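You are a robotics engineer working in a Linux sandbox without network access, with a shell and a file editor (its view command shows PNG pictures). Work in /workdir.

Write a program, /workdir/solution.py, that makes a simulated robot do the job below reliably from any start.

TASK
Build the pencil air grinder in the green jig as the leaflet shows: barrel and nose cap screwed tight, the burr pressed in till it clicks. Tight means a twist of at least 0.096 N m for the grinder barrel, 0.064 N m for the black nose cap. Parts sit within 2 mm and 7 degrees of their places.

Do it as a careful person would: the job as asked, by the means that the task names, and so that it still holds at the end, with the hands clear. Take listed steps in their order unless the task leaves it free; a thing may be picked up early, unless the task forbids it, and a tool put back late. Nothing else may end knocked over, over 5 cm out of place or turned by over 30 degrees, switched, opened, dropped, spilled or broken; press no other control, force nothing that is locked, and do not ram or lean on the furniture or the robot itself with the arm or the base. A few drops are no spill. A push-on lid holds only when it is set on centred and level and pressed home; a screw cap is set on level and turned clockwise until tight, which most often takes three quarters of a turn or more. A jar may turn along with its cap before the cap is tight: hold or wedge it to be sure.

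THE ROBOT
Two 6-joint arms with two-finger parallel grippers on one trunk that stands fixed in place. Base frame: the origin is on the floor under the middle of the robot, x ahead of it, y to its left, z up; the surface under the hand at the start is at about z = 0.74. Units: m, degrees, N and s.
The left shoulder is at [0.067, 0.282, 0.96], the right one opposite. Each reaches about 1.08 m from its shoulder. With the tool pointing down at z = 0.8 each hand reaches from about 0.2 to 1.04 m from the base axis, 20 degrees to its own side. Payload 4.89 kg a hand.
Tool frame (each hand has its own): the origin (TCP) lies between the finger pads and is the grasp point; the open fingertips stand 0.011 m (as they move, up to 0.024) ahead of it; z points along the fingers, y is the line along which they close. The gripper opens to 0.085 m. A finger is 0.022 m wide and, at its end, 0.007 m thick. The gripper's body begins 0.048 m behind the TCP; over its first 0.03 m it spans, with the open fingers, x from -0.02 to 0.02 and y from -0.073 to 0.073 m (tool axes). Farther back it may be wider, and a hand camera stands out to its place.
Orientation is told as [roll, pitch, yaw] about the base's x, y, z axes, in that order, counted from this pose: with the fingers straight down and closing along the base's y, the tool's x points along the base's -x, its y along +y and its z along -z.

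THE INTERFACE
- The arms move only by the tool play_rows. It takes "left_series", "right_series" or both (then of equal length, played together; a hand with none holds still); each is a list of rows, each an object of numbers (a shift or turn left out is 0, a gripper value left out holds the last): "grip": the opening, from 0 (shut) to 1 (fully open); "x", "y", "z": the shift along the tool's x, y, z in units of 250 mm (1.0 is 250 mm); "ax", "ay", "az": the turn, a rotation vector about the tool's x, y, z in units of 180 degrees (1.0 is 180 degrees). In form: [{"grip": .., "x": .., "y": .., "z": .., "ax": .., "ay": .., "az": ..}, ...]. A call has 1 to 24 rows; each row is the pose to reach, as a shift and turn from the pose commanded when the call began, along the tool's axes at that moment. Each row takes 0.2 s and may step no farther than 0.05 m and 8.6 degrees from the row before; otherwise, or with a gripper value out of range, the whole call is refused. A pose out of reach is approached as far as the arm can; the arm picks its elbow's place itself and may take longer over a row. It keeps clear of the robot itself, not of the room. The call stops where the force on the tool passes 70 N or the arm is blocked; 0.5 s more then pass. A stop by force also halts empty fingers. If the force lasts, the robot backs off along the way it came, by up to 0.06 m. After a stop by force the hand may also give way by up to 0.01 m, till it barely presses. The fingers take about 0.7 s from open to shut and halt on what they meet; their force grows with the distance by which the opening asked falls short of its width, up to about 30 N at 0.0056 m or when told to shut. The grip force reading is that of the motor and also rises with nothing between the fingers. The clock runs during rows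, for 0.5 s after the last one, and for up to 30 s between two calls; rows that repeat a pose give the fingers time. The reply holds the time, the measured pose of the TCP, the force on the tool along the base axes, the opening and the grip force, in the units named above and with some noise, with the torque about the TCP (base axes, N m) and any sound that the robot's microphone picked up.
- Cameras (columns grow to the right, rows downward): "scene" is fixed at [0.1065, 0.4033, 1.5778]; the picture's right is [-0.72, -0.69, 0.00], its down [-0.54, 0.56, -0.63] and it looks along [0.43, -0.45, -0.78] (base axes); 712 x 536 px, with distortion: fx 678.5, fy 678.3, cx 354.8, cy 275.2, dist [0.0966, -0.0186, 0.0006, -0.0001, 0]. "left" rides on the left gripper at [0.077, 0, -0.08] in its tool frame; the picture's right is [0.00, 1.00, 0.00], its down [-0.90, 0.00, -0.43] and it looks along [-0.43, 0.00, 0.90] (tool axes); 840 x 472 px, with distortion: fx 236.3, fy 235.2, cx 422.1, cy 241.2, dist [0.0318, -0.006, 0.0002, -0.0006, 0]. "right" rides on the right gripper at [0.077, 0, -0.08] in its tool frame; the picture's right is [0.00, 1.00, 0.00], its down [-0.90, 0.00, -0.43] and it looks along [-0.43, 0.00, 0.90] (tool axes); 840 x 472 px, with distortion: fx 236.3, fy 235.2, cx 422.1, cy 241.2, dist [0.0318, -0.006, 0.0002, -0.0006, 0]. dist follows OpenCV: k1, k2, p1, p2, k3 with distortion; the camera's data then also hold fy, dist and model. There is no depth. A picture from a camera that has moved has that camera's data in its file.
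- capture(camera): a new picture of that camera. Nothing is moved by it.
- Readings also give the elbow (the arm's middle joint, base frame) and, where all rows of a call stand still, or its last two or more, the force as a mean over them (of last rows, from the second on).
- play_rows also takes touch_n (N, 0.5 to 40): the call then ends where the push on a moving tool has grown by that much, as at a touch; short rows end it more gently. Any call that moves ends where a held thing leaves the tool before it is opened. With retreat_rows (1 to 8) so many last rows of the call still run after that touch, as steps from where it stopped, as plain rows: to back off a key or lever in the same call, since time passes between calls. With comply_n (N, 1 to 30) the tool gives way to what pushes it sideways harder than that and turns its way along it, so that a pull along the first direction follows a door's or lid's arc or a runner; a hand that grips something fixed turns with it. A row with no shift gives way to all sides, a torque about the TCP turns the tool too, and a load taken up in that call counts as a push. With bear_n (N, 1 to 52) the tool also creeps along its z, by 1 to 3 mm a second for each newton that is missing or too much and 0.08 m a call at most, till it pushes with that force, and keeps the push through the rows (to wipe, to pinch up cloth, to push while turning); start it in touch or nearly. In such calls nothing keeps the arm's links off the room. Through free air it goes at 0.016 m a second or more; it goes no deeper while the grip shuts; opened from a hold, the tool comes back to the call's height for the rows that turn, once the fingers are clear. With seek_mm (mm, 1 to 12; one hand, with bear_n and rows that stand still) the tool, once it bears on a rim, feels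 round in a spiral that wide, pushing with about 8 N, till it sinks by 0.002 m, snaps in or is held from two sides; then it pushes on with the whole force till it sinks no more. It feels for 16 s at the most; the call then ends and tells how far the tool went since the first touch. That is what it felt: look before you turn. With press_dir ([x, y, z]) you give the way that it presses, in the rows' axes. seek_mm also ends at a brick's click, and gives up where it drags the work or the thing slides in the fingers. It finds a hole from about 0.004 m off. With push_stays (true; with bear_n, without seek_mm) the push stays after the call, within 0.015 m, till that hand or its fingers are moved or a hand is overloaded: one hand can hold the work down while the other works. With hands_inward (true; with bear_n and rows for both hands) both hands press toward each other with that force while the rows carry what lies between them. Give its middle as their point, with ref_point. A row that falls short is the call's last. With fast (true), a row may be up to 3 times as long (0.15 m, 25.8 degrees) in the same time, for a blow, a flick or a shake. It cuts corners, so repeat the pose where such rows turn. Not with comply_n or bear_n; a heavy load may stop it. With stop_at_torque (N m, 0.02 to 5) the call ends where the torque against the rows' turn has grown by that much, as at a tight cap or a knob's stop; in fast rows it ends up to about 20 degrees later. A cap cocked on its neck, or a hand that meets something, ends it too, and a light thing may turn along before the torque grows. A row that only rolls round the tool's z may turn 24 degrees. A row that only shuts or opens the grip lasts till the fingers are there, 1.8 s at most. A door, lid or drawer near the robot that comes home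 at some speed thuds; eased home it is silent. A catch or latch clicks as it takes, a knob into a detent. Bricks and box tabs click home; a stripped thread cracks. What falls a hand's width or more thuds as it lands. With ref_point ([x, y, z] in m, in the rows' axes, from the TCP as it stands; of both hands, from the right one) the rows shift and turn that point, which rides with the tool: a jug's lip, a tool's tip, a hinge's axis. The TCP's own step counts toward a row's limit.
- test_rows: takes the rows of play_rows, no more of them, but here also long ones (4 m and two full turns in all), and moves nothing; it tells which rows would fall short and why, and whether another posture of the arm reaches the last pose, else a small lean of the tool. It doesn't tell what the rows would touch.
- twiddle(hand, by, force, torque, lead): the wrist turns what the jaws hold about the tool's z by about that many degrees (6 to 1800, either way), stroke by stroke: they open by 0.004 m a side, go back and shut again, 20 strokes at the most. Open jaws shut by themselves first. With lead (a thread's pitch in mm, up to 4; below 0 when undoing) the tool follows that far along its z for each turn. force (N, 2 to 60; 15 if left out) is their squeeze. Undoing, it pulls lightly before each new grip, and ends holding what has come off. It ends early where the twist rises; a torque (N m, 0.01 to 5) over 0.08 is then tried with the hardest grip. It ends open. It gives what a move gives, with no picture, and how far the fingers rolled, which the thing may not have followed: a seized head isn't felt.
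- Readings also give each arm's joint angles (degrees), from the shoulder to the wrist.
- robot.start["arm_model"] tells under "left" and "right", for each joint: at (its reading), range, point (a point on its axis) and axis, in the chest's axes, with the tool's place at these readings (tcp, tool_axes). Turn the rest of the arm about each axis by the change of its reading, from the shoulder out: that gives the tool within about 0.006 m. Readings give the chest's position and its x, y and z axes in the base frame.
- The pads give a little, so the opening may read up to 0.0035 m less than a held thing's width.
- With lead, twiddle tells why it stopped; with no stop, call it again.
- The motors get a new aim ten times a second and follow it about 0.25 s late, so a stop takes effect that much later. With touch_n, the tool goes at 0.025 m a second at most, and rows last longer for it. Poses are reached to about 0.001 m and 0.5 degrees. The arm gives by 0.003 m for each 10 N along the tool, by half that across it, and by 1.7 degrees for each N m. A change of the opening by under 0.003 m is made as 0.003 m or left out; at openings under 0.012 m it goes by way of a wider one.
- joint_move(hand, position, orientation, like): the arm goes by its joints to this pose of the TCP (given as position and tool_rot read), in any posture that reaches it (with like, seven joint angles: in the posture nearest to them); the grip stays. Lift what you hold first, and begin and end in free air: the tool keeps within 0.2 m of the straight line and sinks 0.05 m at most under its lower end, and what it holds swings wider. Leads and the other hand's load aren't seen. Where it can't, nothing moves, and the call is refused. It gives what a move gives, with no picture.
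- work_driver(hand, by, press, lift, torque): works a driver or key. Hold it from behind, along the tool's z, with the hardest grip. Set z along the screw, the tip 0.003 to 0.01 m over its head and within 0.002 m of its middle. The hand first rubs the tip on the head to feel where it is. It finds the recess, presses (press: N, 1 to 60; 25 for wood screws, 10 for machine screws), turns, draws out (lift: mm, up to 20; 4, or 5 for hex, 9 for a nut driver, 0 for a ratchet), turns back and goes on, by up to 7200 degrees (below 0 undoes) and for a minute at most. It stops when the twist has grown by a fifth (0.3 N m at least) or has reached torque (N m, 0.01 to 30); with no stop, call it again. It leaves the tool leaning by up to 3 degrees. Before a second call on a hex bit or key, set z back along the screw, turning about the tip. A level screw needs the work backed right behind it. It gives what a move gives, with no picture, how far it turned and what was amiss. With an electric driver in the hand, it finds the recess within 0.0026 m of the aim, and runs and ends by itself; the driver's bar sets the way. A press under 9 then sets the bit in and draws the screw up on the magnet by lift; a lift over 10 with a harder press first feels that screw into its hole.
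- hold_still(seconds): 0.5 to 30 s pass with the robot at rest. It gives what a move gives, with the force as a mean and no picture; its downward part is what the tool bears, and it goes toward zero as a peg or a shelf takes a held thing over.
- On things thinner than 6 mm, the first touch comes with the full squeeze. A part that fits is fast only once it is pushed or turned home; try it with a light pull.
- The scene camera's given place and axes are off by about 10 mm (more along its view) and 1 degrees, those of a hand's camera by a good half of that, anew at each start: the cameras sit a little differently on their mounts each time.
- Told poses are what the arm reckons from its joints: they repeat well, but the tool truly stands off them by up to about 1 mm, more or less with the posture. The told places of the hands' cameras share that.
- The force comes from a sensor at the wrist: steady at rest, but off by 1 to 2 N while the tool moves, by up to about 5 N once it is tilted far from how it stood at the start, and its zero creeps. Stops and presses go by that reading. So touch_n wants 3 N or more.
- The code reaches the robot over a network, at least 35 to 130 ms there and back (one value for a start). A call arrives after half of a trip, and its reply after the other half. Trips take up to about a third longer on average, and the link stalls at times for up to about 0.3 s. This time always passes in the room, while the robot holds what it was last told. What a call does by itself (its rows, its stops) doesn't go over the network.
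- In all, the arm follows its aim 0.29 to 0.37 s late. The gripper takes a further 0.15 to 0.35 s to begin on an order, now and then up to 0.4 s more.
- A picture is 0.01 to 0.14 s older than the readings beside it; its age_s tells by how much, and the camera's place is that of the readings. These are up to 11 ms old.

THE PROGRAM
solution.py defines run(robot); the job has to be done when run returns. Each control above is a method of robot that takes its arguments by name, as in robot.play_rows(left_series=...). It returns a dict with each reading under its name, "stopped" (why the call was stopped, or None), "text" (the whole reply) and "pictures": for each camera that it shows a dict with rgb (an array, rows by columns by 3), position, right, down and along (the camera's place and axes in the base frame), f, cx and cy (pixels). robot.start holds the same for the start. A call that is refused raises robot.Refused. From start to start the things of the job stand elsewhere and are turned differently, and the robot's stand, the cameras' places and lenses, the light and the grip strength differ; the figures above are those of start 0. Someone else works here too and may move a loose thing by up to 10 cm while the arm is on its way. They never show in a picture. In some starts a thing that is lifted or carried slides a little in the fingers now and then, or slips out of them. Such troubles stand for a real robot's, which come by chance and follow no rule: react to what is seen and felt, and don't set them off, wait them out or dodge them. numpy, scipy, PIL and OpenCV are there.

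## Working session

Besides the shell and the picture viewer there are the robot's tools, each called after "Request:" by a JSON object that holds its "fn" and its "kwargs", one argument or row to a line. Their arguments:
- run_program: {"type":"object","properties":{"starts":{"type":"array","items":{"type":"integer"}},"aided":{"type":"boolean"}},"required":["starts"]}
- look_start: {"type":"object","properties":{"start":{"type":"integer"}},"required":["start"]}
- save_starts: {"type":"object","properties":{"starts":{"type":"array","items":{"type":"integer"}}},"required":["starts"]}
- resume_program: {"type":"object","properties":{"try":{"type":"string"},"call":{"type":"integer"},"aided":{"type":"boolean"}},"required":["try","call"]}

Start 0 reads:
time: 0.0
left_position: [0.5622, 0.3118, 1.062]
left_tool_rot: [0.0, 0.0, 0.0]
left_ft_force: [0.0, 0.0, 0.0]
left_wrist_torque: [0.0, 0.0, 0.0]
left_grip_width: 0.0851
left_grasp_force: 0.0
left_joint angles: [-3.0, 1.7, 0.0, 100.2, 101.9, 90.0, -3.0]
left_elbow: [0.073, 0.414, 1.385]
right_position: [0.5301, -0.1823, 1.0321]
right_tool_rot: [0.0, 0.0, 0.0]
right_ft_force: [0.0, 0.0, 0.0]
right_wrist_torque: [0.0, 0.0, 0.0]
right_grip_width: 0.0851
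right_grasp_force: 0.0
right_joint angles: [12.1, 4.5, 0.0, 101.8, 106.2, 90.0, 12.1]
right_elbow: [0.091, -0.406, 1.384]
chest position: [0.0, -0.0, 0.9599]
chest axes: [[1.0, 0.0, 0.0], [0.0, 1.0, 0.0], [0.0, 0.0, 1.0]]
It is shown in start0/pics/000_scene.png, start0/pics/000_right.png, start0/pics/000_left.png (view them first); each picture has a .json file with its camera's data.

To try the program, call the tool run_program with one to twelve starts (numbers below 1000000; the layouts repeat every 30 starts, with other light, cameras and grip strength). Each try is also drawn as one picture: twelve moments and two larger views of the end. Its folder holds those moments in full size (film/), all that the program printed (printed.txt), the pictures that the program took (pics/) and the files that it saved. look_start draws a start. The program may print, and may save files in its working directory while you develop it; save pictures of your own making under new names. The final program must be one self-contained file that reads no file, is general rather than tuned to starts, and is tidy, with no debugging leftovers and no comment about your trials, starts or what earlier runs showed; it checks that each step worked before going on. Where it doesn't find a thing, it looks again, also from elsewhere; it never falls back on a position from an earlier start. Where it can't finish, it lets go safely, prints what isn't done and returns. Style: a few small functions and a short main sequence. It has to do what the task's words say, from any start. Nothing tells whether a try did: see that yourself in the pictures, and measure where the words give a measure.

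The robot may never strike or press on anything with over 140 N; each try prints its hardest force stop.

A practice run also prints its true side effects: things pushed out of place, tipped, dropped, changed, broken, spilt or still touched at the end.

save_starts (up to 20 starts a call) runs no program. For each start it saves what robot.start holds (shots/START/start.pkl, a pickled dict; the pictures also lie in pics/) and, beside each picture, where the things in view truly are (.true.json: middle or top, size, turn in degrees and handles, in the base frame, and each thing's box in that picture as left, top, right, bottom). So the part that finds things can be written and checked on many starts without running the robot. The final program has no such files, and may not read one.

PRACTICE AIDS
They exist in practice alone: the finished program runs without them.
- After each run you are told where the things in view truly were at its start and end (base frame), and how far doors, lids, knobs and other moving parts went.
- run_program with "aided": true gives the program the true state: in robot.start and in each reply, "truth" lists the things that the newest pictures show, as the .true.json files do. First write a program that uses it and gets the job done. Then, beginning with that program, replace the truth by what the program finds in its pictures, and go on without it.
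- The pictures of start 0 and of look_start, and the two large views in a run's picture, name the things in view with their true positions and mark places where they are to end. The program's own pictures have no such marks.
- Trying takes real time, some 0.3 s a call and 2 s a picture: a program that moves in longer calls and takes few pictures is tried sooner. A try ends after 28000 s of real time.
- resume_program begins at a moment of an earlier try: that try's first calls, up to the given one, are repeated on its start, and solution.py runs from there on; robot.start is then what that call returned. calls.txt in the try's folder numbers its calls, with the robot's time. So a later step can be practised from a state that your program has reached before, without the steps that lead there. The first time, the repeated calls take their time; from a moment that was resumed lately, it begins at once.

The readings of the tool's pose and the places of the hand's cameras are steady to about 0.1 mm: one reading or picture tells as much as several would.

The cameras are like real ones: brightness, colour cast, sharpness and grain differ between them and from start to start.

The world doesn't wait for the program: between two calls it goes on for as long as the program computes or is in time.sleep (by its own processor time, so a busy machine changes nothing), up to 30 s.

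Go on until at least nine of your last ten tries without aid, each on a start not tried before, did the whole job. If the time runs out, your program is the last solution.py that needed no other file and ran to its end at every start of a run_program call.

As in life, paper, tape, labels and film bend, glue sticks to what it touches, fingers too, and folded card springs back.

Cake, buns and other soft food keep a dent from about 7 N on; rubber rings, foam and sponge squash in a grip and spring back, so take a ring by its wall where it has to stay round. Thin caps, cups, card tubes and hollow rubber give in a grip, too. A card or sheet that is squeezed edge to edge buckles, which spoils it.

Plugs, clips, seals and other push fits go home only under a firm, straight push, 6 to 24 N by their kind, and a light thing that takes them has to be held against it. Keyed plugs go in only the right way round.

```bash
cd /workdir; ls -laR . | head -50; cat start0/pics/*.json; nproc; python3 -c "import cv2, numpy, scipy; print(cv2.__version__, numpy.__version__, scipy.__version__)"
```

```text
.:
total 16
drwxr-xr-x  4 agent agent 4096 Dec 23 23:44 .
drwxr-xr-x 22 root  root  4096 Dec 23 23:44 ..
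drwxr-xr-x  2 agent agent 4096 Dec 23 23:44 pics
drwxr-xr-x  3 agent agent 4096 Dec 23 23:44 start0

./pics:
total 8
drwxr-xr-x 2 agent agent 4096 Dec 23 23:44 .
drwxr-xr-x 4 agent agent 4096 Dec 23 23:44 ..

./start0:
total 12
drwxr-xr-x 3 agent agent 4096 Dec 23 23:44 .
drwxr-xr-x 4 agent agent 4096 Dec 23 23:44 ..
drwxr-xr-x 2 agent agent 4096 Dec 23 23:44 pics

./start0/pics:
total 1500
drwxr-xr-x 2 agent agent   4096 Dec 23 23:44 .
drwxr-xr-x 3 agent agent   4096 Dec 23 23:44 ..
-rw-r--r-- 1 agent agent    272 Jan  1  1970 000_left.json
-rw-r--r-- 1 agent agent 482371 Jan  1  1970 000_left.png
-rw-r--r-- 1 agent agent    275 Jan  1  1970 000_right.json
-rw-r--r-- 1 agent agent 479034 Jan  1  1970 000_right.png
-rw-r--r-- 1 agent agent    278 Jan  1  1970 000_scene.json
-rw-r--r-- 1 agent agent 549426 Jan  1  1970 000_scene.png
{"position": [0.4853, 0.3113, 1.1426], "right": [-0.001, 1.0, -0.0002], "down": [0.9023, 0.001, 0.4311], "along": [0.4311, 0.0003, -0.9023], "f": 236.3, "cx": 422.1, "cy": 241.2, "fy": 235.2, "dist": [0.0318, -0.006, 0.0002, -0.0006, 0], "model": "radial", "age_s": 0.029}{"position": [0.4536, -0.1826, 1.1124], "right": [-0.0011, 1.0, -0.0006], "down": [0.9026, 0.0013, 0.4304], "along": [0.4304, -0.0001, -0.9026], "f": 236.3, "cx": 422.1, "cy": 241.2, "fy": 235.2, "dist": [0.0318, -0.006, 0.0002, -0.0006, 0], "model": "radial", "age_s": 0.04}{"position": [0.1065, 0.4033, 1.5778], "right": [-0.7247, -0.6891, 0.0], "down": [-0.5366, 0.5644, -0.6274], "along": [0.4323, -0.4546, -0.7787], "f": 678.5, "cx": 354.8, "cy": 275.2, "fy": 678.3, "dist": [0.0966, -0.0186, 0.0006, -0.0001, 0], "model": "radial", "age_s": 0.043}2
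4.12.0 2.3.5 1.16.1
```

View /workdir/start0/pics/000_scene.png

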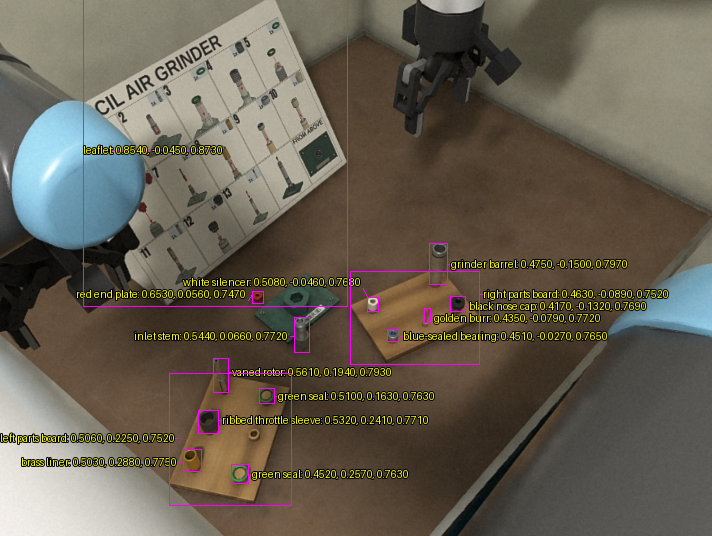

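View /workdir/start0/pics/000_right.png

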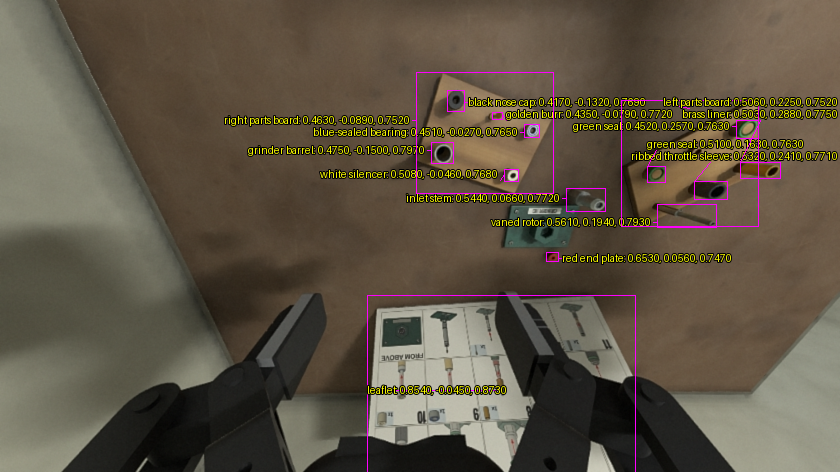

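View /workdir/start0/pics/000_left.png

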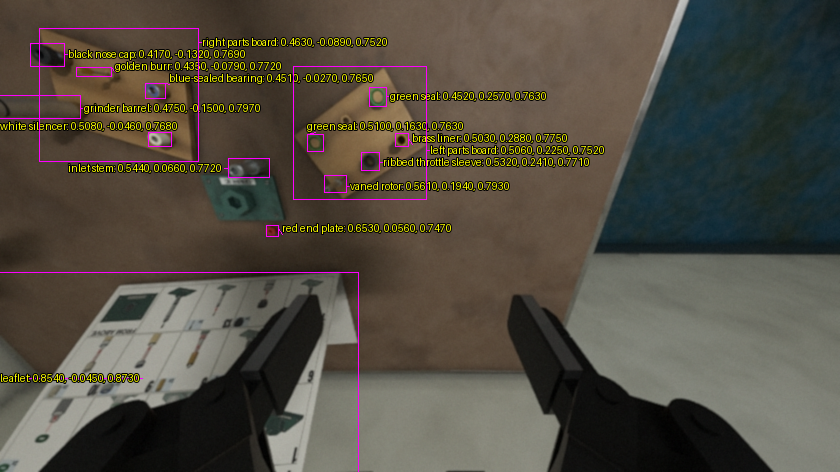

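Request:
{"fn": "save_starts", "kwargs": {
  "starts": [0,1,2,3,4,5,6,7,8,9,10,11,12,13,14]
}}

```text
shots/0: start.pkl, pics/000_scene.true.json, pics/000_right.true.json, pics/000_left.true.json
shots/1: start.pkl, pics/000_scene.true.json, pics/000_right.true.json, pics/000_left.true.json
shots/2: start.pkl, pics/000_scene.true.json, pics/000_right.true.json, pics/000_left.true.json
shots/3: start.pkl, pics/000_scene.true.json, pics/000_right.true.json, pics/000_left.true.json
shots/4: start.pkl, pics/000_scene.true.json, pics/000_right.true.json, pics/000_left.true.json
shots/5: start.pkl, pics/000_scene.true.json, pics/000_right.true.json, pics/000_left.true.json
shots/6: start.pkl, pics/000_scene.true.json, pics/000_right.true.json, pics/000_left.true.json
shots/7: start.pkl, pics/000_scene.true.json, pics/000_right.true.json, pics/000_left.true.json
shots/8: start.pkl, pics/000_scene.true.json, pics/000_right.true.json, pics/000_left.true.json
shots/9: start.pkl, pics/000_scene.true.json, pics/000_right.true.json, pics/000_left.true.json
shots/10: start.pkl, pics/000_scene.true.json, pics/000_right.true.json, pics/000_left.true.json
shots/11: start.pkl, pics/000_scene.true.json, pics/000_right.true.json, pics/000_left.true.json
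shots/12: start.pkl, pics/000_scene.true.json, pics/000_right.true.json, pics/000_left.true.json
shots/13: start.pkl, pics/000_scene.true.json, pics/000_right.true.json, pics/000_left.true.json
shots/14: start.pkl, pics/000_scene.true.json, pics/000_right.true.json, pics/000_left.true.json
```

Request:
{"fn": "save_starts", "kwargs": {
  "starts": [15,16,17,18,19,20,21,22,23,24,25,26,27,28,29]
}}

```text
shots/15: start.pkl, pics/000_scene.true.json, pics/000_right.true.json, pics/000_left.true.json
shots/16: start.pkl, pics/000_scene.true.json, pics/000_right.true.json, pics/000_left.true.json
shots/17: start.pkl, pics/000_scene.true.json, pics/000_right.true.json, pics/000_left.true.json
shots/18: start.pkl, pics/000_scene.true.json, pics/000_right.true.json, pics/000_left.true.json
shots/19: start.pkl, pics/000_scene.true.json, pics/000_right.true.json, pics/000_left.true.json
shots/20: start.pkl, pics/000_scene.true.json, pics/000_right.true.json, pics/000_left.true.json
shots/21: start.pkl, pics/000_scene.true.json, pics/000_right.true.json, pics/000_left.true.json
shots/22: start.pkl, pics/000_scene.true.json, pics/000_right.true.json, pics/000_left.true.json
shots/23: start.pkl, pics/000_scene.true.json, pics/000_right.true.json, pics/000_left.true.json
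shots/24: start.pkl, pics/000_scene.true.json, pics/000_right.true.json, pics/000_left.true.json
shots/25: start.pkl, pics/000_scene.true.json, pics/000_right.true.json, pics/000_left.true.json
shots/26: start.pkl, pics/000_scene.true.json, pics/000_right.true.json, pics/000_left.true.json
shots/27: start.pkl, pics/000_scene.true.json, pics/000_right.true.json, pics/000_left.true.json
shots/28: start.pkl, pics/000_scene.true.json, pics/000_right.true.json, pics/000_left.true.json
shots/29: start.pkl, pics/000_scene.true.json, pics/000_right.true.json, pics/000_left.true.json
```

```bash
cd /workdir; ls -R shots/0; cat shots/0/pics/000_scene.true.json; python3 -c "
import pickle
d=pickle.load(open('shots/0/start.pkl','rb'))
for k,v in d.items():
    if k!='pictures': print(k,repr(v))
    else:
        for c,p in v.items(): print(c,{a:(b if a!='rgb' else b.shape) for a,b in p.items()})
"
```

```text
shots/0:
pics
start.pkl

shots/0/pics:
000_left.json
000_left.png
000_left.true.json
000_right.json
000_right.png
000_right.true.json
000_scene.json
000_scene.png
000_scene.true.json
{"time_s": 0.0, "things": [{"name": "inlet stem", "centre": [0.544, 0.066, 0.772], "size": [0.021, 0.021, 0.064], "yaw": -69.0, "tilt": 0, "foot_top_z": [0.74, 0.804], "box": [294, 317, 309, 352]}, {"name": "green seal", "centre": [0.452, 0.257, 0.763], "size": [0.021, 0.02, 0.004], "yaw": -58.0, "tilt": 0, "foot_top_z": [0.761, 0.765], "box": [231, 464, 248, 483]}, {"name": "ribbed throttle sleeve", "centre": [0.532, 0.241, 0.771], "size": [0.022, 0.021, 0.02], "yaw": -58.0, "tilt": 0, "foot_top_z": [0.761, 0.781], "box": [198, 410, 218, 433]}, {"name": "green seal", "centre": [0.51, 0.163, 0.763], "size": [0.021, 0.02, 0.004], "yaw": -58.0, "tilt": 0, "foot_top_z": [0.761, 0.765], "box": [259,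 388, 274, 403]}, {"name": "red end plate", "centre": [0.653, 0.056, 0.747], "size": [0.016, 0.016, 0.014], "yaw": -12.0, "tilt": 0, "foot_top_z": [0.74, 0.754], "box": [252, 291, 263, 303]}, {"name": "vaned rotor", "centre": [0.561, 0.194, 0.793], "size": [0.011, 0.011, 0.076], "yaw": -58.0, "tilt": 0, "foot_top_z": [0.755, 0.831], "box": [213, 358, 228, 392]}, {"name": "brass liner", "centre": [0.503, 0.288, 0.775], "size": [0.016, 0.015, 0.028], "yaw": -58.0, "tilt": 0, "foot_top_z": [0.761, 0.789], "box": [183, 449, 201, 471]}, {"name": "blue-sealed bearing", "centre": [0.451, -0.027, 0.765], "size": [0.016, 0.015, 0.008], "yaw": -108.0, "tilt": 0, "foot_top_z": [0.761, 0.769], "box": [387, 329, 399, 341]}, {"name": "white silencer", "centre": [0.508, -0.046, 0.768], "size": [0.016, 0.015, 0.014], "yaw": -108.0, "tilt": 0, "foot_top_z": [0.761, 0.775], "box": [367, 297, 378, 311]}, {"name": "grinder barrel", "centre": [0.475, -0.15, 0.797], "size": [0.02, 0.02, 0.073], "yaw": -108.0, "tilt": 0, "foot_top_z": [0.761, 0.834], "box": [429, 243, 447, 284]}, {"name": "black nose cap", "centre": [0.417, -0.132, 0.769], "size": [0.021, 0.02, 0.016], "yaw": -108.0, "tilt": 0, "foot_top_z": [0.761, 0.777], "box": [450, 296, 465, 311]}, {"name": "golden burr", "centre": [0.435, -0.079, 0.772], "size": [0.006, 0.006, 0.04], "yaw": -108.0, "tilt": 0, "foot_top_z": [0.752, 0.792], "box": [424, 308, 430, 322]}, {"name": "right parts board", "centre": [0.463, -0.089, 0.752], "size": [0.16, 0.11, 0.024], "yaw": -108.0, "tilt": 0, "foot_top_z": [0.74, 0.764], "box": [350, 271, 479, 364]}, {"name": "left parts board", "centre": [0.506, 0.225, 0.752], "size": [0.16, 0.11, 0.024], "yaw": -58.0, "tilt": 0, "foot_top_z": [0.74, 0.764], "box": [169, 373, 291, 505]}, {"name": "leaflet", "centre":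 [0.854, -0.045, 0.873], "size": [0.42, 0.193, 0.265], "yaw": -86.0, "tilt": 0, "foot_top_z": [0.74, 1.005], "box": [83, -5, 347, 306]}]}stopped None
text 'time: 0.0\nleft_position: [0.5622, 0.3118, 1.062]\nleft_tool_rot: [0.0, 0.0, 0.0]\nleft_ft_force: [0.0, 0.0, 0.0]\nleft_wrist_torque: [0.0, 0.0, 0.0]\nleft_grip_width: 0.0851\nleft_grasp_force: 0.0\nleft_joint angles: [-3.0, 1.7, 0.0, 100.2, 101.9, 90.0, -3.0]\nleft_elbow: [0.073, 0.414, 1.385]\nright_position: [0.5301, -0.1823, 1.0321]\nright_tool_rot: [0.0, 0.0, 0.0]\nright_ft_force: [0.0, 0.0, 0.0]\nright_wrist_torque: [0.0, 0.0, 0.0]\nright_grip_width: 0.0851\nright_grasp_force: 0.0\nright_joint angles: [12.1, 4.5, 0.0, 101.8, 106.2, 90.0, 12.1]\nright_elbow: [0.091, -0.406, 1.384]\nchest position: [0.0, -0.0, 0.9599]\nchest axes: [[1.0, 0.0, 0.0], [0.0, 1.0, 0.0], [0.0, 0.0, 1.0]]'
time 0.0
left_position [0.5622, 0.3118, 1.062]
left_tool_rot [0.0, 0.0, 0.0]
left_ft_force [0.0, 0.0, 0.0]
left_wrist_torque [0.0, 0.0, 0.0]
left_grip_width 0.0851
left_grasp_force 0.0
left_joint angles [-3.0, 1.7, 0.0, 100.2, 101.9, 90.0, -3.0]
left_elbow [0.073, 0.414, 1.385]
right_position [0.5301, -0.1823, 1.0321]
right_tool_rot [0.0, 0.0, 0.0]
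right_ft_force [0.0, 0.0, 0.0]
right_wrist_torque [0.0, 0.0, 0.0]
right_grip_width 0.0851
right_grasp_force 0.0
right_joint angles [12.1, 4.5, 0.0, 101.8, 106.2, 90.0, 12.1]
right_elbow [0.091, -0.406, 1.384]
chest position [0.0, -0.0, 0.9599]
chest axes [[1.0, 0.0, 0.0], [0.0, 1.0, 0.0], [0.0, 0.0, 1.0]]
scene {'position': array([0.1065, 0.4033, 1.5778]), 'right': array([-0.7247, -0.6891,  0.    ]), 'down': array([-0.5366,  0.5644, -0.6274]), 'along': array([ 0.4323, -0.4546, -0.7787]), 'f': 678.5, 'cx': 354.8, 'cy': 275.2, 'fy': 678.3, 'dist': array([ 0.0966, -0.0186,  0.0006, -0.0001,  0.    ]), 'model': 'radial', 'age_s': 0.043, 'rgb': (536, 712, 3)}
right {'position': array([ 0.4536, -0.1826,  1.1124]), 'right': array([-1.1e-03,  1.0e+00, -6.0e-04]), 'down': array([0.9026, 0.0013, 0.4304]), 'along': array([ 4.304e-01, -1.000e-04, -9.026e-01]), 'f': 236.3, 'cx': 422.1, 'cy': 241.2, 'fy': 235.2, 'dist': array([ 0.0318, -0.006 ,  0.0002, -0.0006,  0.    ]), 'model': 'radial', 'age_s': 0.04, 'rgb': (472, 840, 3)}
left {'position': array([0.4853, 0.3113, 1.1426]), 'right': array([-1.e-03,  1.e+00, -2.e-04]), 'down': array([0.9023, 0.001 , 0.4311]), 'along': array([ 4.311e-01,  3.000e-04, -9.023e-01]), 'f': 236.3, 'cx': 422.1, 'cy': 241.2, 'fy': 235.2, 'dist': array([ 0.0318, -0.006 ,  0.0002, -0.0006,  0.    ]), 'model': 'radial', 'age_s': 0.029, 'rgb': (472, 840, 3)}
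arm_model {'left': {'at': [-2.97, 1.67, 0.0, 100.24, 101.92, 90.0, -2.99], 'range': [[-170.0, 170.0], [-95.0, 112.0], [0.0, 0.0], [2.0, 164.0], [-66.0, 273.0], [-170.0, 170.0], [-175.0, 175.0]], 'point': [[0.06, 0.42, 0.0], [0.0672, 0.2822, 0.0], [0.0672, 0.2822, 0.0], [0.0727, 0.4137, 0.4248], [0.4558, 0.4335, 0.3439], [0.4624, 0.3067, 0.3439], [0.5623, 0.3119, 0.2439]], 'axis': [[0.0, 0.0, -1.0], [-0.0518, 0.9987, 0.0], [0.0, 0.0, 0.0], [-0.0518, 0.9987, 0.0], [0.0518, -0.9987, 0.0], [0.9987, 0.0518, 0.0002], [-0.0002, 0.0, 1.0]], 'slides': [False, False, False, False, False, False, False], 'tcp': [0.5623, 0.3119, 0.1019], 'tool_axes': [[-1.0, 0.0003, -0.0002], [0.0003, 1.0, 0.0], [0.0002, 0.0, -1.0]]}, 'right': {'at': [12.09, 4.47, 0.0, 101.76, 106.21, 90.01, 12.11], 'range': [[-170.0, 170.0], [-95.0, 112.0], [0.0, 0.0], [2.0, 164.0], [-66.0, 273.0], [-170.0, 170.0], [-175.0, 175.0]], 'point': [[0.06, -0.42, 0.0], [0.0311, -0.2851, 0.0], [0.0311, -0.2851, 0.0], [0.0909, -0.4062, 0.4237], [0.459, -0.3274, 0.3141], [0.4324, -0.2032, 0.3141], [0.5301, -0.1823, 0.2141]], 'axis': [[0.0, 0.0, 1.0], [-0.2094, 0.9778, 0.0], [0.0, 0.0, 0.0], [-0.2094, 0.9778, 0.0], [0.2094, -0.9778, 0.0], [-0.9778, -0.2094, 0.0003], [-0.0003, -0.0002, -1.0]], 'slides': [False, False, False, False, False, False, False], 'tcp': [0.5301, -0.1823, 0.0721], 'tool_axes': [[-1.0, 0.0003, 0.0003], [0.0003, 1.0, -0.0002], [-0.0003, -0.0002, -1.0]]}}
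```

```bash
cd /workdir; cat > tab.py <<'E'
import json,pickle
for s in range(30):
    th={}
    for c in ['scene','right','left']:
        for t in json.load(open(f'shots/{s}/pics/000_{c}.true.json'))['things']:
            th[(t['name'],tuple(t['centre']))]=t
    d=pickle.load(open(f'shots/{s}/start.pkl','rb'))
    print('==',s,d['left_position'],d['right_position'],d['left_tool_rot'],d['chest position'],d['pictures']['scene']['position'],d['pictures']['scene']['f'],d['pictures']['left']['f'],d['pictures']['left']['rgb'].shape)
    if s<8:
      for t in th.values(): print('   ',t['name'],t['centre'],t['size'],t['yaw'],t['tilt'],t['foot_top_z'])
E
python3 tab.py
python3 -c "
from PIL import Image
for k in range(5):
    im=Image.new('RGB',(712*3,536*2))
    for i in range(6):
        im.paste(Image.open(f'shots/{k*6+i}/pics/000_scene.png'),(712*(i%3),536*(i//3)))
    im.save(f'pics/m{k}.png')
"
```

```text
== 0 [0.5622, 0.3118, 1.062] [0.5301, -0.1823, 1.0321] [0.0, 0.0, 0.0] [0.0, -0.0, 0.9599] [0.1065 0.4033 1.5778] 678.5 236.3 (472, 840, 3)
    inlet stem [0.544, 0.066, 0.772] [0.021, 0.021, 0.064] -69.0 0 [0.74, 0.804]
    green seal [0.452, 0.257, 0.763] [0.021, 0.02, 0.004] -58.0 0 [0.761, 0.765]
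    ribbed throttle sleeve [0.532, 0.241, 0.771] [0.022, 0.021, 0.02] -58.0 0 [0.761, 0.781]
    green seal [0.51, 0.163, 0.763] [0.021, 0.02, 0.004] -58.0 0 [0.761, 0.765]
    red end plate [0.653, 0.056, 0.747] [0.016, 0.016, 0.014] -12.0 0 [0.74, 0.754]
    vaned rotor [0.561, 0.194, 0.793] [0.011, 0.011, 0.076] -58.0 0 [0.755, 0.831]
    brass liner [0.503, 0.288, 0.775] [0.016, 0.015, 0.028] -58.0 0 [0.761, 0.789]
    blue-sealed bearing [0.451, -0.027, 0.765] [0.016, 0.015, 0.008] -108.0 0 [0.761, 0.769]
    white silencer [0.508, -0.046, 0.768] [0.016, 0.015, 0.014] -108.0 0 [0.761, 0.775]
    grinder barrel [0.475, -0.15, 0.797] [0.02, 0.02, 0.073] -108.0 0 [0.761, 0.834]
    black nose cap [0.417, -0.132, 0.769] [0.021, 0.02, 0.016] -108.0 0 [0.761, 0.777]
    golden burr [0.435, -0.079, 0.772] [0.006, 0.006, 0.04] -108.0 0 [0.752, 0.792]
    right parts board [0.463, -0.089, 0.752] [0.16, 0.11, 0.024] -108.0 0 [0.74, 0.764]
    left parts board [0.506, 0.225, 0.752] [0.16, 0.11, 0.024] -58.0 0 [0.74, 0.764]
    leaflet [0.854, -0.045, 0.873] [0.42, 0.193, 0.265] -86.0 0 [0.74, 1.005]
== 1 [0.6062, 0.2209, 1.0005] [0.6404, -0.2381, 1.0449] [0.0, 0.0, 0.0] [-0.0, -0.0001, 0.9599] [ 0.3284 -0.1223  1.71  ] 643.9 236.3 (472, 840, 3)
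    inlet stem [0.703, 0.099, 0.772] [0.021, 0.021, 0.064] 20.0 0 [0.74, 0.804]
    green seal [0.461, 0.178, 0.763] [0.021, 0.02, 0.004] -85.0 0 [0.761, 0.765]
    ribbed throttle sleeve [0.526, 0.129, 0.771] [0.022, 0.021, 0.02] -85.0 0 [0.761, 0.781]
    green seal [0.471, 0.069, 0.763] [0.021, 0.02, 0.004] -85.0 0 [0.761, 0.765]
    red end plate [0.699, 0.293, 0.747] [0.016, 0.016, 0.014] -155.0 0 [0.74, 0.754]
    vaned rotor [0.531, 0.074, 0.793] [0.011, 0.011, 0.076] -85.0 0 [0.755, 0.831]
    brass liner [0.521, 0.184, 0.775] [0.016, 0.015, 0.028] -85.0 0 [0.761, 0.789]
    blue-sealed bearing [0.627, -0.163, 0.765] [0.016, 0.015, 0.008] -74.0 0 [0.761, 0.769]
    white silencer [0.684, -0.147, 0.768] [0.016, 0.015, 0.014] -74.0 0 [0.761, 0.775]
    grinder barrel [0.714, -0.252, 0.797] [0.02, 0.02, 0.073] -74.0 0 [0.761, 0.834]
    black nose cap [0.657, -0.269, 0.769] [0.021, 0.02, 0.016] -74.0 0 [0.761, 0.777]
    golden burr [0.642, -0.216, 0.772] [0.006, 0.006, 0.04] -74.0 0 [0.752, 0.792]
    left parts board [0.496, 0.126, 0.752] [0.16, 0.11, 0.024] -85.0 0 [0.74, 0.764]
    right parts board [0.671, -0.208, 0.752] [0.16, 0.11, 0.024] -74.0 0 [0.74, 0.764]
    leaflet [0.896, 0.038, 0.873] [0.42, 0.193, 0.265] -80.0 0 [0.74, 1.005]
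== 2 [0.5463, 0.2784, 1.0728] [0.5993, -0.2305, 1.0544] [0.0, 0.0, 0.0] [-0.0001, 0.0, 0.9599] [ 0.294  -0.0846  1.6928] 562.8 236.3 (472, 840, 3)
    inlet stem [0.707, 0.007, 0.772] [0.021, 0.021, 0.064] -149.0 0 [0.74, 0.804]
    green seal [0.641, 0.212, 0.763] [0.021, 0.02, 0.004] -127.0 0 [0.761, 0.765]
    ribbed throttle sleeve [0.655, 0.132, 0.771] [0.022, 0.021, 0.02] -127.0 0 [0.761, 0.781]
    green seal [0.574, 0.125, 0.763] [0.021, 0.02, 0.004] -127.0 0 [0.761, 0.765]
    red end plate [0.584, -0.023, 0.747] [0.016, 0.016, 0.014] 131.0 0 [0.74, 0.754]
    vaned rotor [0.622, 0.088, 0.793] [0.011, 0.011, 0.076] -127.0 0 [0.755, 0.831]
    brass liner [0.689, 0.176, 0.775] [0.016, 0.015, 0.028] -127.0 0 [0.761, 0.789]
    blue-sealed bearing [0.517, -0.179, 0.765] [0.016, 0.015, 0.008] -90.0 0 [0.761, 0.769]
    white silencer [0.577, -0.179, 0.768] [0.016, 0.015, 0.014] -90.0 0 [0.761, 0.775]
    grinder barrel [0.578, -0.289, 0.797] [0.02, 0.02, 0.073] -90.0 0 [0.761, 0.834]
    black nose cap [0.518, -0.289, 0.769] [0.021, 0.02, 0.016] -90.0 0 [0.761, 0.777]
    golden burr [0.518, -0.234, 0.772] [0.006, 0.006, 0.04] -90.0 0 [0.752, 0.792]
    right parts board [0.548, -0.234, 0.752] [0.16, 0.11, 0.024] -90.0 0 [0.74, 0.764]
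    left parts board [0.632, 0.15, 0.752] [0.16, 0.11, 0.024] -127.0 0 [0.74, 0.764]
    leaflet [0.892, -0.089, 0.873] [0.42, 0.193, 0.265] -89.0 0 [0.74, 1.005]
== 3 [0.7111, 0.3845, 0.9917] [0.5948, -0.2033, 1.0054] [0.0, 0.0, -0.1] [-0.0001, 0.0, 0.9603] [ 0.0345 -0.4042  1.8368] 719.9 236.3 (472, 840, 3)
    inlet stem [0.68, 0.089, 0.772] [0.021, 0.021, 0.064] 101.0 0 [0.74, 0.804]
    green seal [0.575, 0.265, 0.763] [0.021, 0.02, 0.004] -99.0 0 [0.761, 0.765]
    ribbed throttle sleeve [0.626, 0.202, 0.771] [0.022, 0.021, 0.02] -99.0 0 [0.761, 0.781]
    green seal [0.558, 0.157, 0.763] [0.021, 0.02, 0.004] -99.0 0 [0.761, 0.765]
    red end plate [0.495, 0.143, 0.747] [0.016, 0.016, 0.014] 135.0 0 [0.74, 0.754]
    vaned rotor [0.617, 0.147, 0.793] [0.011, 0.011, 0.076] -99.0 0 [0.755, 0.831]
    brass liner [0.635, 0.256, 0.775] [0.016, 0.015, 0.028] -99.0 0 [0.761, 0.789]
    blue-sealed bearing [0.524, -0.134, 0.765] [0.016, 0.015, 0.008] -93.0 0 [0.761, 0.769]
    white silencer [0.584, -0.137, 0.768] [0.016, 0.015, 0.014] -93.0 0 [0.761, 0.775]
    grinder barrel [0.579, -0.247, 0.797] [0.02, 0.02, 0.073] -93.0 0 [0.761, 0.834]
    black nose cap [0.519, -0.244, 0.769] [0.021, 0.02, 0.016] -93.0 0 [0.761, 0.777]
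    golden burr [0.521, -0.189, 0.772] [0.006, 0.006, 0.04] -93.0 0 [0.752, 0.792]
    right parts board [0.551, -0.19, 0.752] [0.16, 0.11, 0.024] -93.0 0 [0.74, 0.764]
    left parts board [0.596, 0.206, 0.752] [0.16, 0.11, 0.024] -99.0 0 [0.74, 0.764]
    leaflet [0.871, -0.017, 0.873] [0.42, 0.193, 0.265] -100.0 0 [0.74, 1.005]
== 4 [0.574, 0.2355, 1.0675] [0.535, -0.1667, 1.0632] [0.0, 0.0, 0.0] [0.0, -0.0001, 0.9598] [0.4016 0.6666 1.3937] 651.5 236.3 (472, 840, 3)
    inlet stem [0.736, -0.193, 0.772] [0.021, 0.021, 0.064] 97.0 0 [0.74, 0.804]
    green seal [0.454, 0.21, 0.763] [0.021, 0.02, 0.004] -54.0 0 [0.761, 0.765]
    ribbed throttle sleeve [0.535, 0.2, 0.771] [0.022, 0.021, 0.02] -54.0 0 [0.761, 0.781]
    green seal [0.518, 0.12, 0.763] [0.021, 0.02, 0.004] -54.0 0 [0.761, 0.765]
    red end plate [0.488, 0.099, 0.747] [0.016, 0.016, 0.014] 69.0 0 [0.74, 0.754]
    vaned rotor [0.567, 0.155, 0.793] [0.011, 0.011, 0.076] -54.0 0 [0.755, 0.831]
    brass liner [0.503, 0.245, 0.775] [0.016, 0.015, 0.028] -54.0 0 [0.761, 0.789]
    blue-sealed bearing [0.51, -0.082, 0.765] [0.016, 0.015, 0.008] -101.0 0 [0.761, 0.769]
    white silencer [0.569, -0.093, 0.768] [0.016, 0.015, 0.014] -101.0 0 [0.761, 0.775]
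    grinder barrel [0.548, -0.201, 0.797] [0.02, 0.02, 0.073] -101.0 0 [0.761, 0.834]
    black nose cap [0.489, -0.189, 0.769] [0.021, 0.02, 0.016] -101.0 0 [0.761, 0.777]
    golden burr [0.5, -0.136, 0.772] [0.006, 0.006, 0.04] -101.0 0 [0.752, 0.792]
    right parts board [0.529, -0.141, 0.752] [0.16, 0.11, 0.024] -101.0 0 [0.74, 0.764]
    left parts board [0.511, 0.182, 0.752] [0.16, 0.11, 0.024] -54.0 0 [0.74, 0.764]
== 5 [0.6293, 0.2378, 1.0603] [0.6049, -0.288, 1.0748] [0.0, -0.1, 0.0] [-0.0001, 0.0001, 0.9601] [0.2957 0.63   1.2365] 709.4 236.3 (472, 840, 3)
    inlet stem [0.816, -0.218, 0.772] [0.021, 0.021, 0.064] 147.0 0 [0.74, 0.804]
    green seal [0.714, 0.264, 0.763] [0.021, 0.02, 0.004] -86.0 0 [0.761, 0.765]
    ribbed throttle sleeve [0.778, 0.213, 0.771] [0.022, 0.021, 0.02] -86.0 0 [0.761, 0.781]
    green seal [0.723, 0.154, 0.763] [0.021, 0.02, 0.004] -86.0 0 [0.761, 0.765]
    red end plate [0.609, 0.042, 0.747] [0.016, 0.016, 0.014] 155.0 0 [0.74, 0.754]
    vaned rotor [0.782, 0.159, 0.793] [0.011, 0.011, 0.076] -86.0 0 [0.755, 0.831]
    brass liner [0.774, 0.268, 0.775] [0.016, 0.015, 0.028] -86.0 0 [0.761, 0.789]
    blue-sealed bearing [0.618, -0.138, 0.765] [0.016, 0.015, 0.008] -82.0 0 [0.761, 0.769]
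    white silencer [0.677, -0.129, 0.768] [0.016, 0.015, 0.014] -82.0 0 [0.761, 0.775]
    grinder barrel [0.693, -0.238, 0.797] [0.02, 0.02, 0.073] -82.0 0 [0.761, 0.834]
    black nose cap [0.633, -0.246, 0.769] [0.021, 0.02, 0.016] -82.0 0 [0.761, 0.777]
    golden burr [0.626, -0.192, 0.772] [0.006, 0.006, 0.04] -82.0 0 [0.752, 0.792]
    left parts board [0.748, 0.211, 0.752] [0.16, 0.11, 0.024] -86.0 0 [0.74, 0.764]
    right parts board [0.655, -0.188, 0.752] [0.16, 0.11, 0.024] -82.0 0 [0.74, 0.764]
    leaflet [0.969, 0.052, 0.873] [0.42, 0.193, 0.265] -103.0 0 [0.74, 1.005]
== 6 [0.5275, 0.2861, 0.9852] [0.6004, -0.2586, 1.0654] [0.0, 0.0, 0.0] [0.0, -0.0002, 0.9601] [ 0.2091 -0.0654  1.7208] 709.7 236.3 (472, 840, 3)
    inlet stem [0.615, -0.165, 0.75] [0.021, 0.021, 0.064] 80.0 95 [0.733, 0.767]
    green seal [0.492, 0.282, 0.763] [0.021, 0.02, 0.004] -114.0 0 [0.761, 0.765]
    ribbed throttle sleeve [0.524, 0.208, 0.771] [0.022, 0.021, 0.02] -114.0 0 [0.761, 0.781]
    green seal [0.447, 0.182, 0.763] [0.021, 0.02, 0.004] -114.0 0 [0.761, 0.765]
    red end plate [0.66, 0.296, 0.747] [0.016, 0.016, 0.014] 172.0 0 [0.74, 0.754]
    vaned rotor [0.502, 0.157, 0.793] [0.011, 0.011, 0.076] -114.0 0 [0.755, 0.831]
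    brass liner [0.546, 0.258, 0.775] [0.016, 0.015, 0.028] -114.0 0 [0.761, 0.789]
    blue-sealed bearing [0.472, -0.129, 0.765] [0.016, 0.015, 0.008] -94.0 0 [0.761, 0.769]
    white silencer [0.532, -0.133, 0.768] [0.016, 0.015, 0.014] -94.0 0 [0.761, 0.775]
    grinder barrel [0.525, -0.243, 0.797] [0.02, 0.02, 0.073] -94.0 0 [0.761, 0.834]
    black nose cap [0.465, -0.239, 0.769] [0.021, 0.02, 0.016] -94.0 0 [0.761, 0.777]
    golden burr [0.469, -0.184, 0.772] [0.006, 0.006, 0.04] -94.0 0 [0.752, 0.792]
    left parts board [0.497, 0.22, 0.752] [0.16, 0.11, 0.024] -114.0 0 [0.74, 0.764]
    leaflet [0.752, -0.071, 0.873] [0.42, 0.193, 0.265] -90.0 0 [0.74, 1.005]
    right parts board [0.499, -0.186, 0.752] [0.16, 0.11, 0.024] -94.0 0 [0.74, 0.764]
== 7 [0.5365, 0.1621, 1.0634] [0.6688, -0.2238, 1.0365] [0.0, 0.0, 0.0] [-0.0001, -0.0, 0.96] [0.4788 0.6826 1.3153] 635.6 236.3 (472, 840, 3)
    inlet stem [0.717, -0.046, 0.75] [0.021, 0.021, 0.064] 57.0 95 [0.733, 0.767]
    green seal [0.561, 0.178, 0.763] [0.021, 0.02, 0.004] -63.0 0 [0.761, 0.765]
    ribbed throttle sleeve [0.64, 0.156, 0.771] [0.022, 0.021, 0.02] -63.0 0 [0.761, 0.781]
    green seal [0.611, 0.08, 0.763] [0.021, 0.02, 0.004] -63.0 0 [0.761, 0.765]
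    red end plate [0.834, 0.115, 0.747] [0.016, 0.016, 0.014] 72.0 0 [0.74, 0.754]
    vaned rotor [0.665, 0.107, 0.793] [0.011, 0.011, 0.076] -63.0 0 [0.755, 0.831]
    brass liner [0.615, 0.205, 0.775] [0.016, 0.015, 0.028] -63.0 0 [0.761, 0.789]
    blue-sealed bearing [0.771, -0.121, 0.765] [0.016, 0.015, 0.008] -122.0 0 [0.761, 0.769]
    white silencer [0.822, -0.154, 0.768] [0.016, 0.015, 0.014] -122.0 0 [0.761, 0.775]
    grinder barrel [0.763, -0.246, 0.797] [0.02, 0.02, 0.073] -122.0 0 [0.761, 0.834]
    black nose cap [0.712, -0.214, 0.769] [0.021, 0.02, 0.016] -122.0 0 [0.761, 0.777]
    golden burr [0.742, -0.168, 0.772] [0.006, 0.006, 0.04] -122.0 0 [0.752, 0.792]
    right parts board [0.767, -0.184, 0.752] [0.16, 0.11, 0.024] -122.0 0 [0.74, 0.764]
    left parts board [0.613, 0.142, 0.752] [0.16, 0.11, 0.024] -63.0 0 [0.74, 0.764]
== 8 [0.5141, 0.3245, 1.0341] [0.5727, -0.2325, 1.0431] [0.0, 0.0, 0.0] [-0.0001, -0.0, 0.9599] [0.3803 0.05   1.713 ] 678.5 236.3 (472, 840, 3)
== 9 [0.6625, 0.1873, 1.0136] [0.6309, -0.2978, 1.0209] [0.0, 0.0, -0.1] [-0.0, 0.0001, 0.96] [0.0956 0.5546 1.2504] 672.1 236.3 (472, 840, 3)
== 10 [0.5268, 0.1921, 1.06] [0.6188, -0.2926, 1.0094] [0.0, -0.1, 0.1] [0.0002, -0.0001, 0.9602] [0.3085 0.5637 1.3155] 686.2 236.3 (472, 840, 3)
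== 11 [0.6932, 0.3873, 1.0408] [0.6431, -0.1963, 1.0014] [0.0, 0.0, 0.0] [0.0002, -0.0001, 0.96] [0.2919 0.4075 1.6267] 719.9 236.3 (472, 840, 3)
== 12 [0.5539, 0.2932, 1.0052] [0.5534, -0.2466, 1.0513] [0.0, 0.0, 0.0] [-0.0001, 0.0, 0.9601] [ 0.3114 -0.0952  1.6848] 693.7 236.3 (472, 840, 3)
== 13 [0.6604, 0.4401, 1.0246] [0.5453, -0.1302, 1.0709] [0.0, 0.0, 0.0] [0.0001, -0.0001, 0.96] [0.3491 0.108  1.7492] 608.9 236.3 (472, 840, 3)
== 14 [0.5262, 0.1929, 1.0109] [0.5083, -0.2365, 1.085] [0.0, 0.0, 0.0] [0.0001, 0.0, 0.9598] [0.5874 0.6392 1.4257] 630.0 236.3 (472, 840, 3)
== 15 [0.6165, 0.364, 0.9955] [0.5979, -0.2581, 1.0675] [0.0, 0.0, 0.0] [-0.0001, 0.0, 0.96] [ 0.2062 -0.302   1.4923] 716.9 236.3 (472, 840, 3)
== 16 [0.6388, 0.3096, 1.0906] [0.6795, -0.2537, 1.0108] [0.0, 0.0, 0.0] [-0.0, -0.0001, 0.9601] [0.2336 0.5799 1.4198] 719.9 236.3 (472, 840, 3)
== 17 [0.6058, 0.434, 1.0668] [0.5817, -0.1685, 1.0256] [0.0, 0.0, 0.0] [0.0001, 0.0001, 0.9599] [0.2847 0.0572 1.7612] 652.7 236.3 (472, 840, 3)
== 18 [0.5175, 0.218, 1.0878] [0.6511, -0.3036, 1.0344] [-0.1, -0.1, 0.1] [-0.0001, -0.0, 0.9599] [ 0.2789 -0.0069  1.723 ] 628.6 236.3 (472, 840, 3)
== 19 [0.5523, 0.0977, 0.9868] [0.4711, -0.3775, 1.0483] [0.0, -0.1, 0.1] [-0.0, -0.0, 0.96] [ 0.17   -0.2254  1.6944] 609.3 236.3 (472, 840, 3)
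== 20 [0.6422, 0.2903, 1.0666] [0.575, -0.1671, 0.9925] [0.0, -0.1, 0.1] [-0.0, 0.0001, 0.96] [0.0395 0.4921 1.3487] 719.9 236.3 (472, 840, 3)
== 21 [0.6353, 0.2239, 1.0431] [0.5977, -0.282, 1.0348] [0.0, 0.0, 0.0] [-0.0001, -0.0001, 0.96] [ 0.1176 -0.3535  1.5496] 686.2 236.3 (472, 840, 3)
== 22 [0.5531, 0.3014, 1.0243] [0.5264, -0.1925, 1.0688] [0.0, 0.0, 0.0] [-0.0001, -0.0, 0.96] [0.3344 0.087  1.688 ] 572.5 236.3 (472, 840, 3)
== 23 [0.5578, 0.2809, 1.0837] [0.6065, -0.3064, 1.0268] [0.0, 0.0, 0.0] [0.0001, -0.0, 0.9598] [0.1926 0.6273 1.4062] 692.3 236.3 (472, 840, 3)
== 24 [0.6237, 0.2374, 1.0726] [0.5554, -0.2504, 1.0911] [-0.1, 0.0, 0.0] [-0.0, -0.0, 0.9602] [0.0621 0.5363 1.3877] 719.9 236.3 (472, 840, 3)
== 25 [0.6837, 0.2885, 0.9856] [0.6124, -0.1941, 1.0456] [0.1, 0.0, 0.1] [0.0, 0.0001, 0.96] [0.2935 0.004  1.7095] 591.6 236.3 (472, 840, 3)
== 26 [0.5426, 0.1419, 1.0534] [0.5864, -0.4186, 1.0738] [0.0, 0.0, 0.0] [-0.0001, -0.0, 0.96] [0.3064 0.564  1.3577] 619.0 236.3 (472, 840, 3)
== 27 [0.6321, 0.287, 1.0328] [0.6381, -0.3368, 1.091] [0.0, 0.0, 0.1] [-0.0001, -0.0, 0.9599] [ 0.2601 -0.3518  1.5692] 627.6 236.3 (472, 840, 3)
== 28 [0.6718, 0.2816, 1.0103] [0.5438, -0.2582, 1.0961] [0.0, 0.0, 0.0] [0.0, -0.0001, 0.96] [ 0.1242 -0.3216  1.5642] 669.6 236.3 (472, 840, 3)
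== 29 [0.6098, 0.2615, 1.0681] [0.5953, -0.2466, 1.088] [0.0, 0.0, 0.0] [0.0001, 0.0, 0.96] [ 0.3598 -0.0408  1.7297] 647.2 236.3 (472, 840, 3)
```

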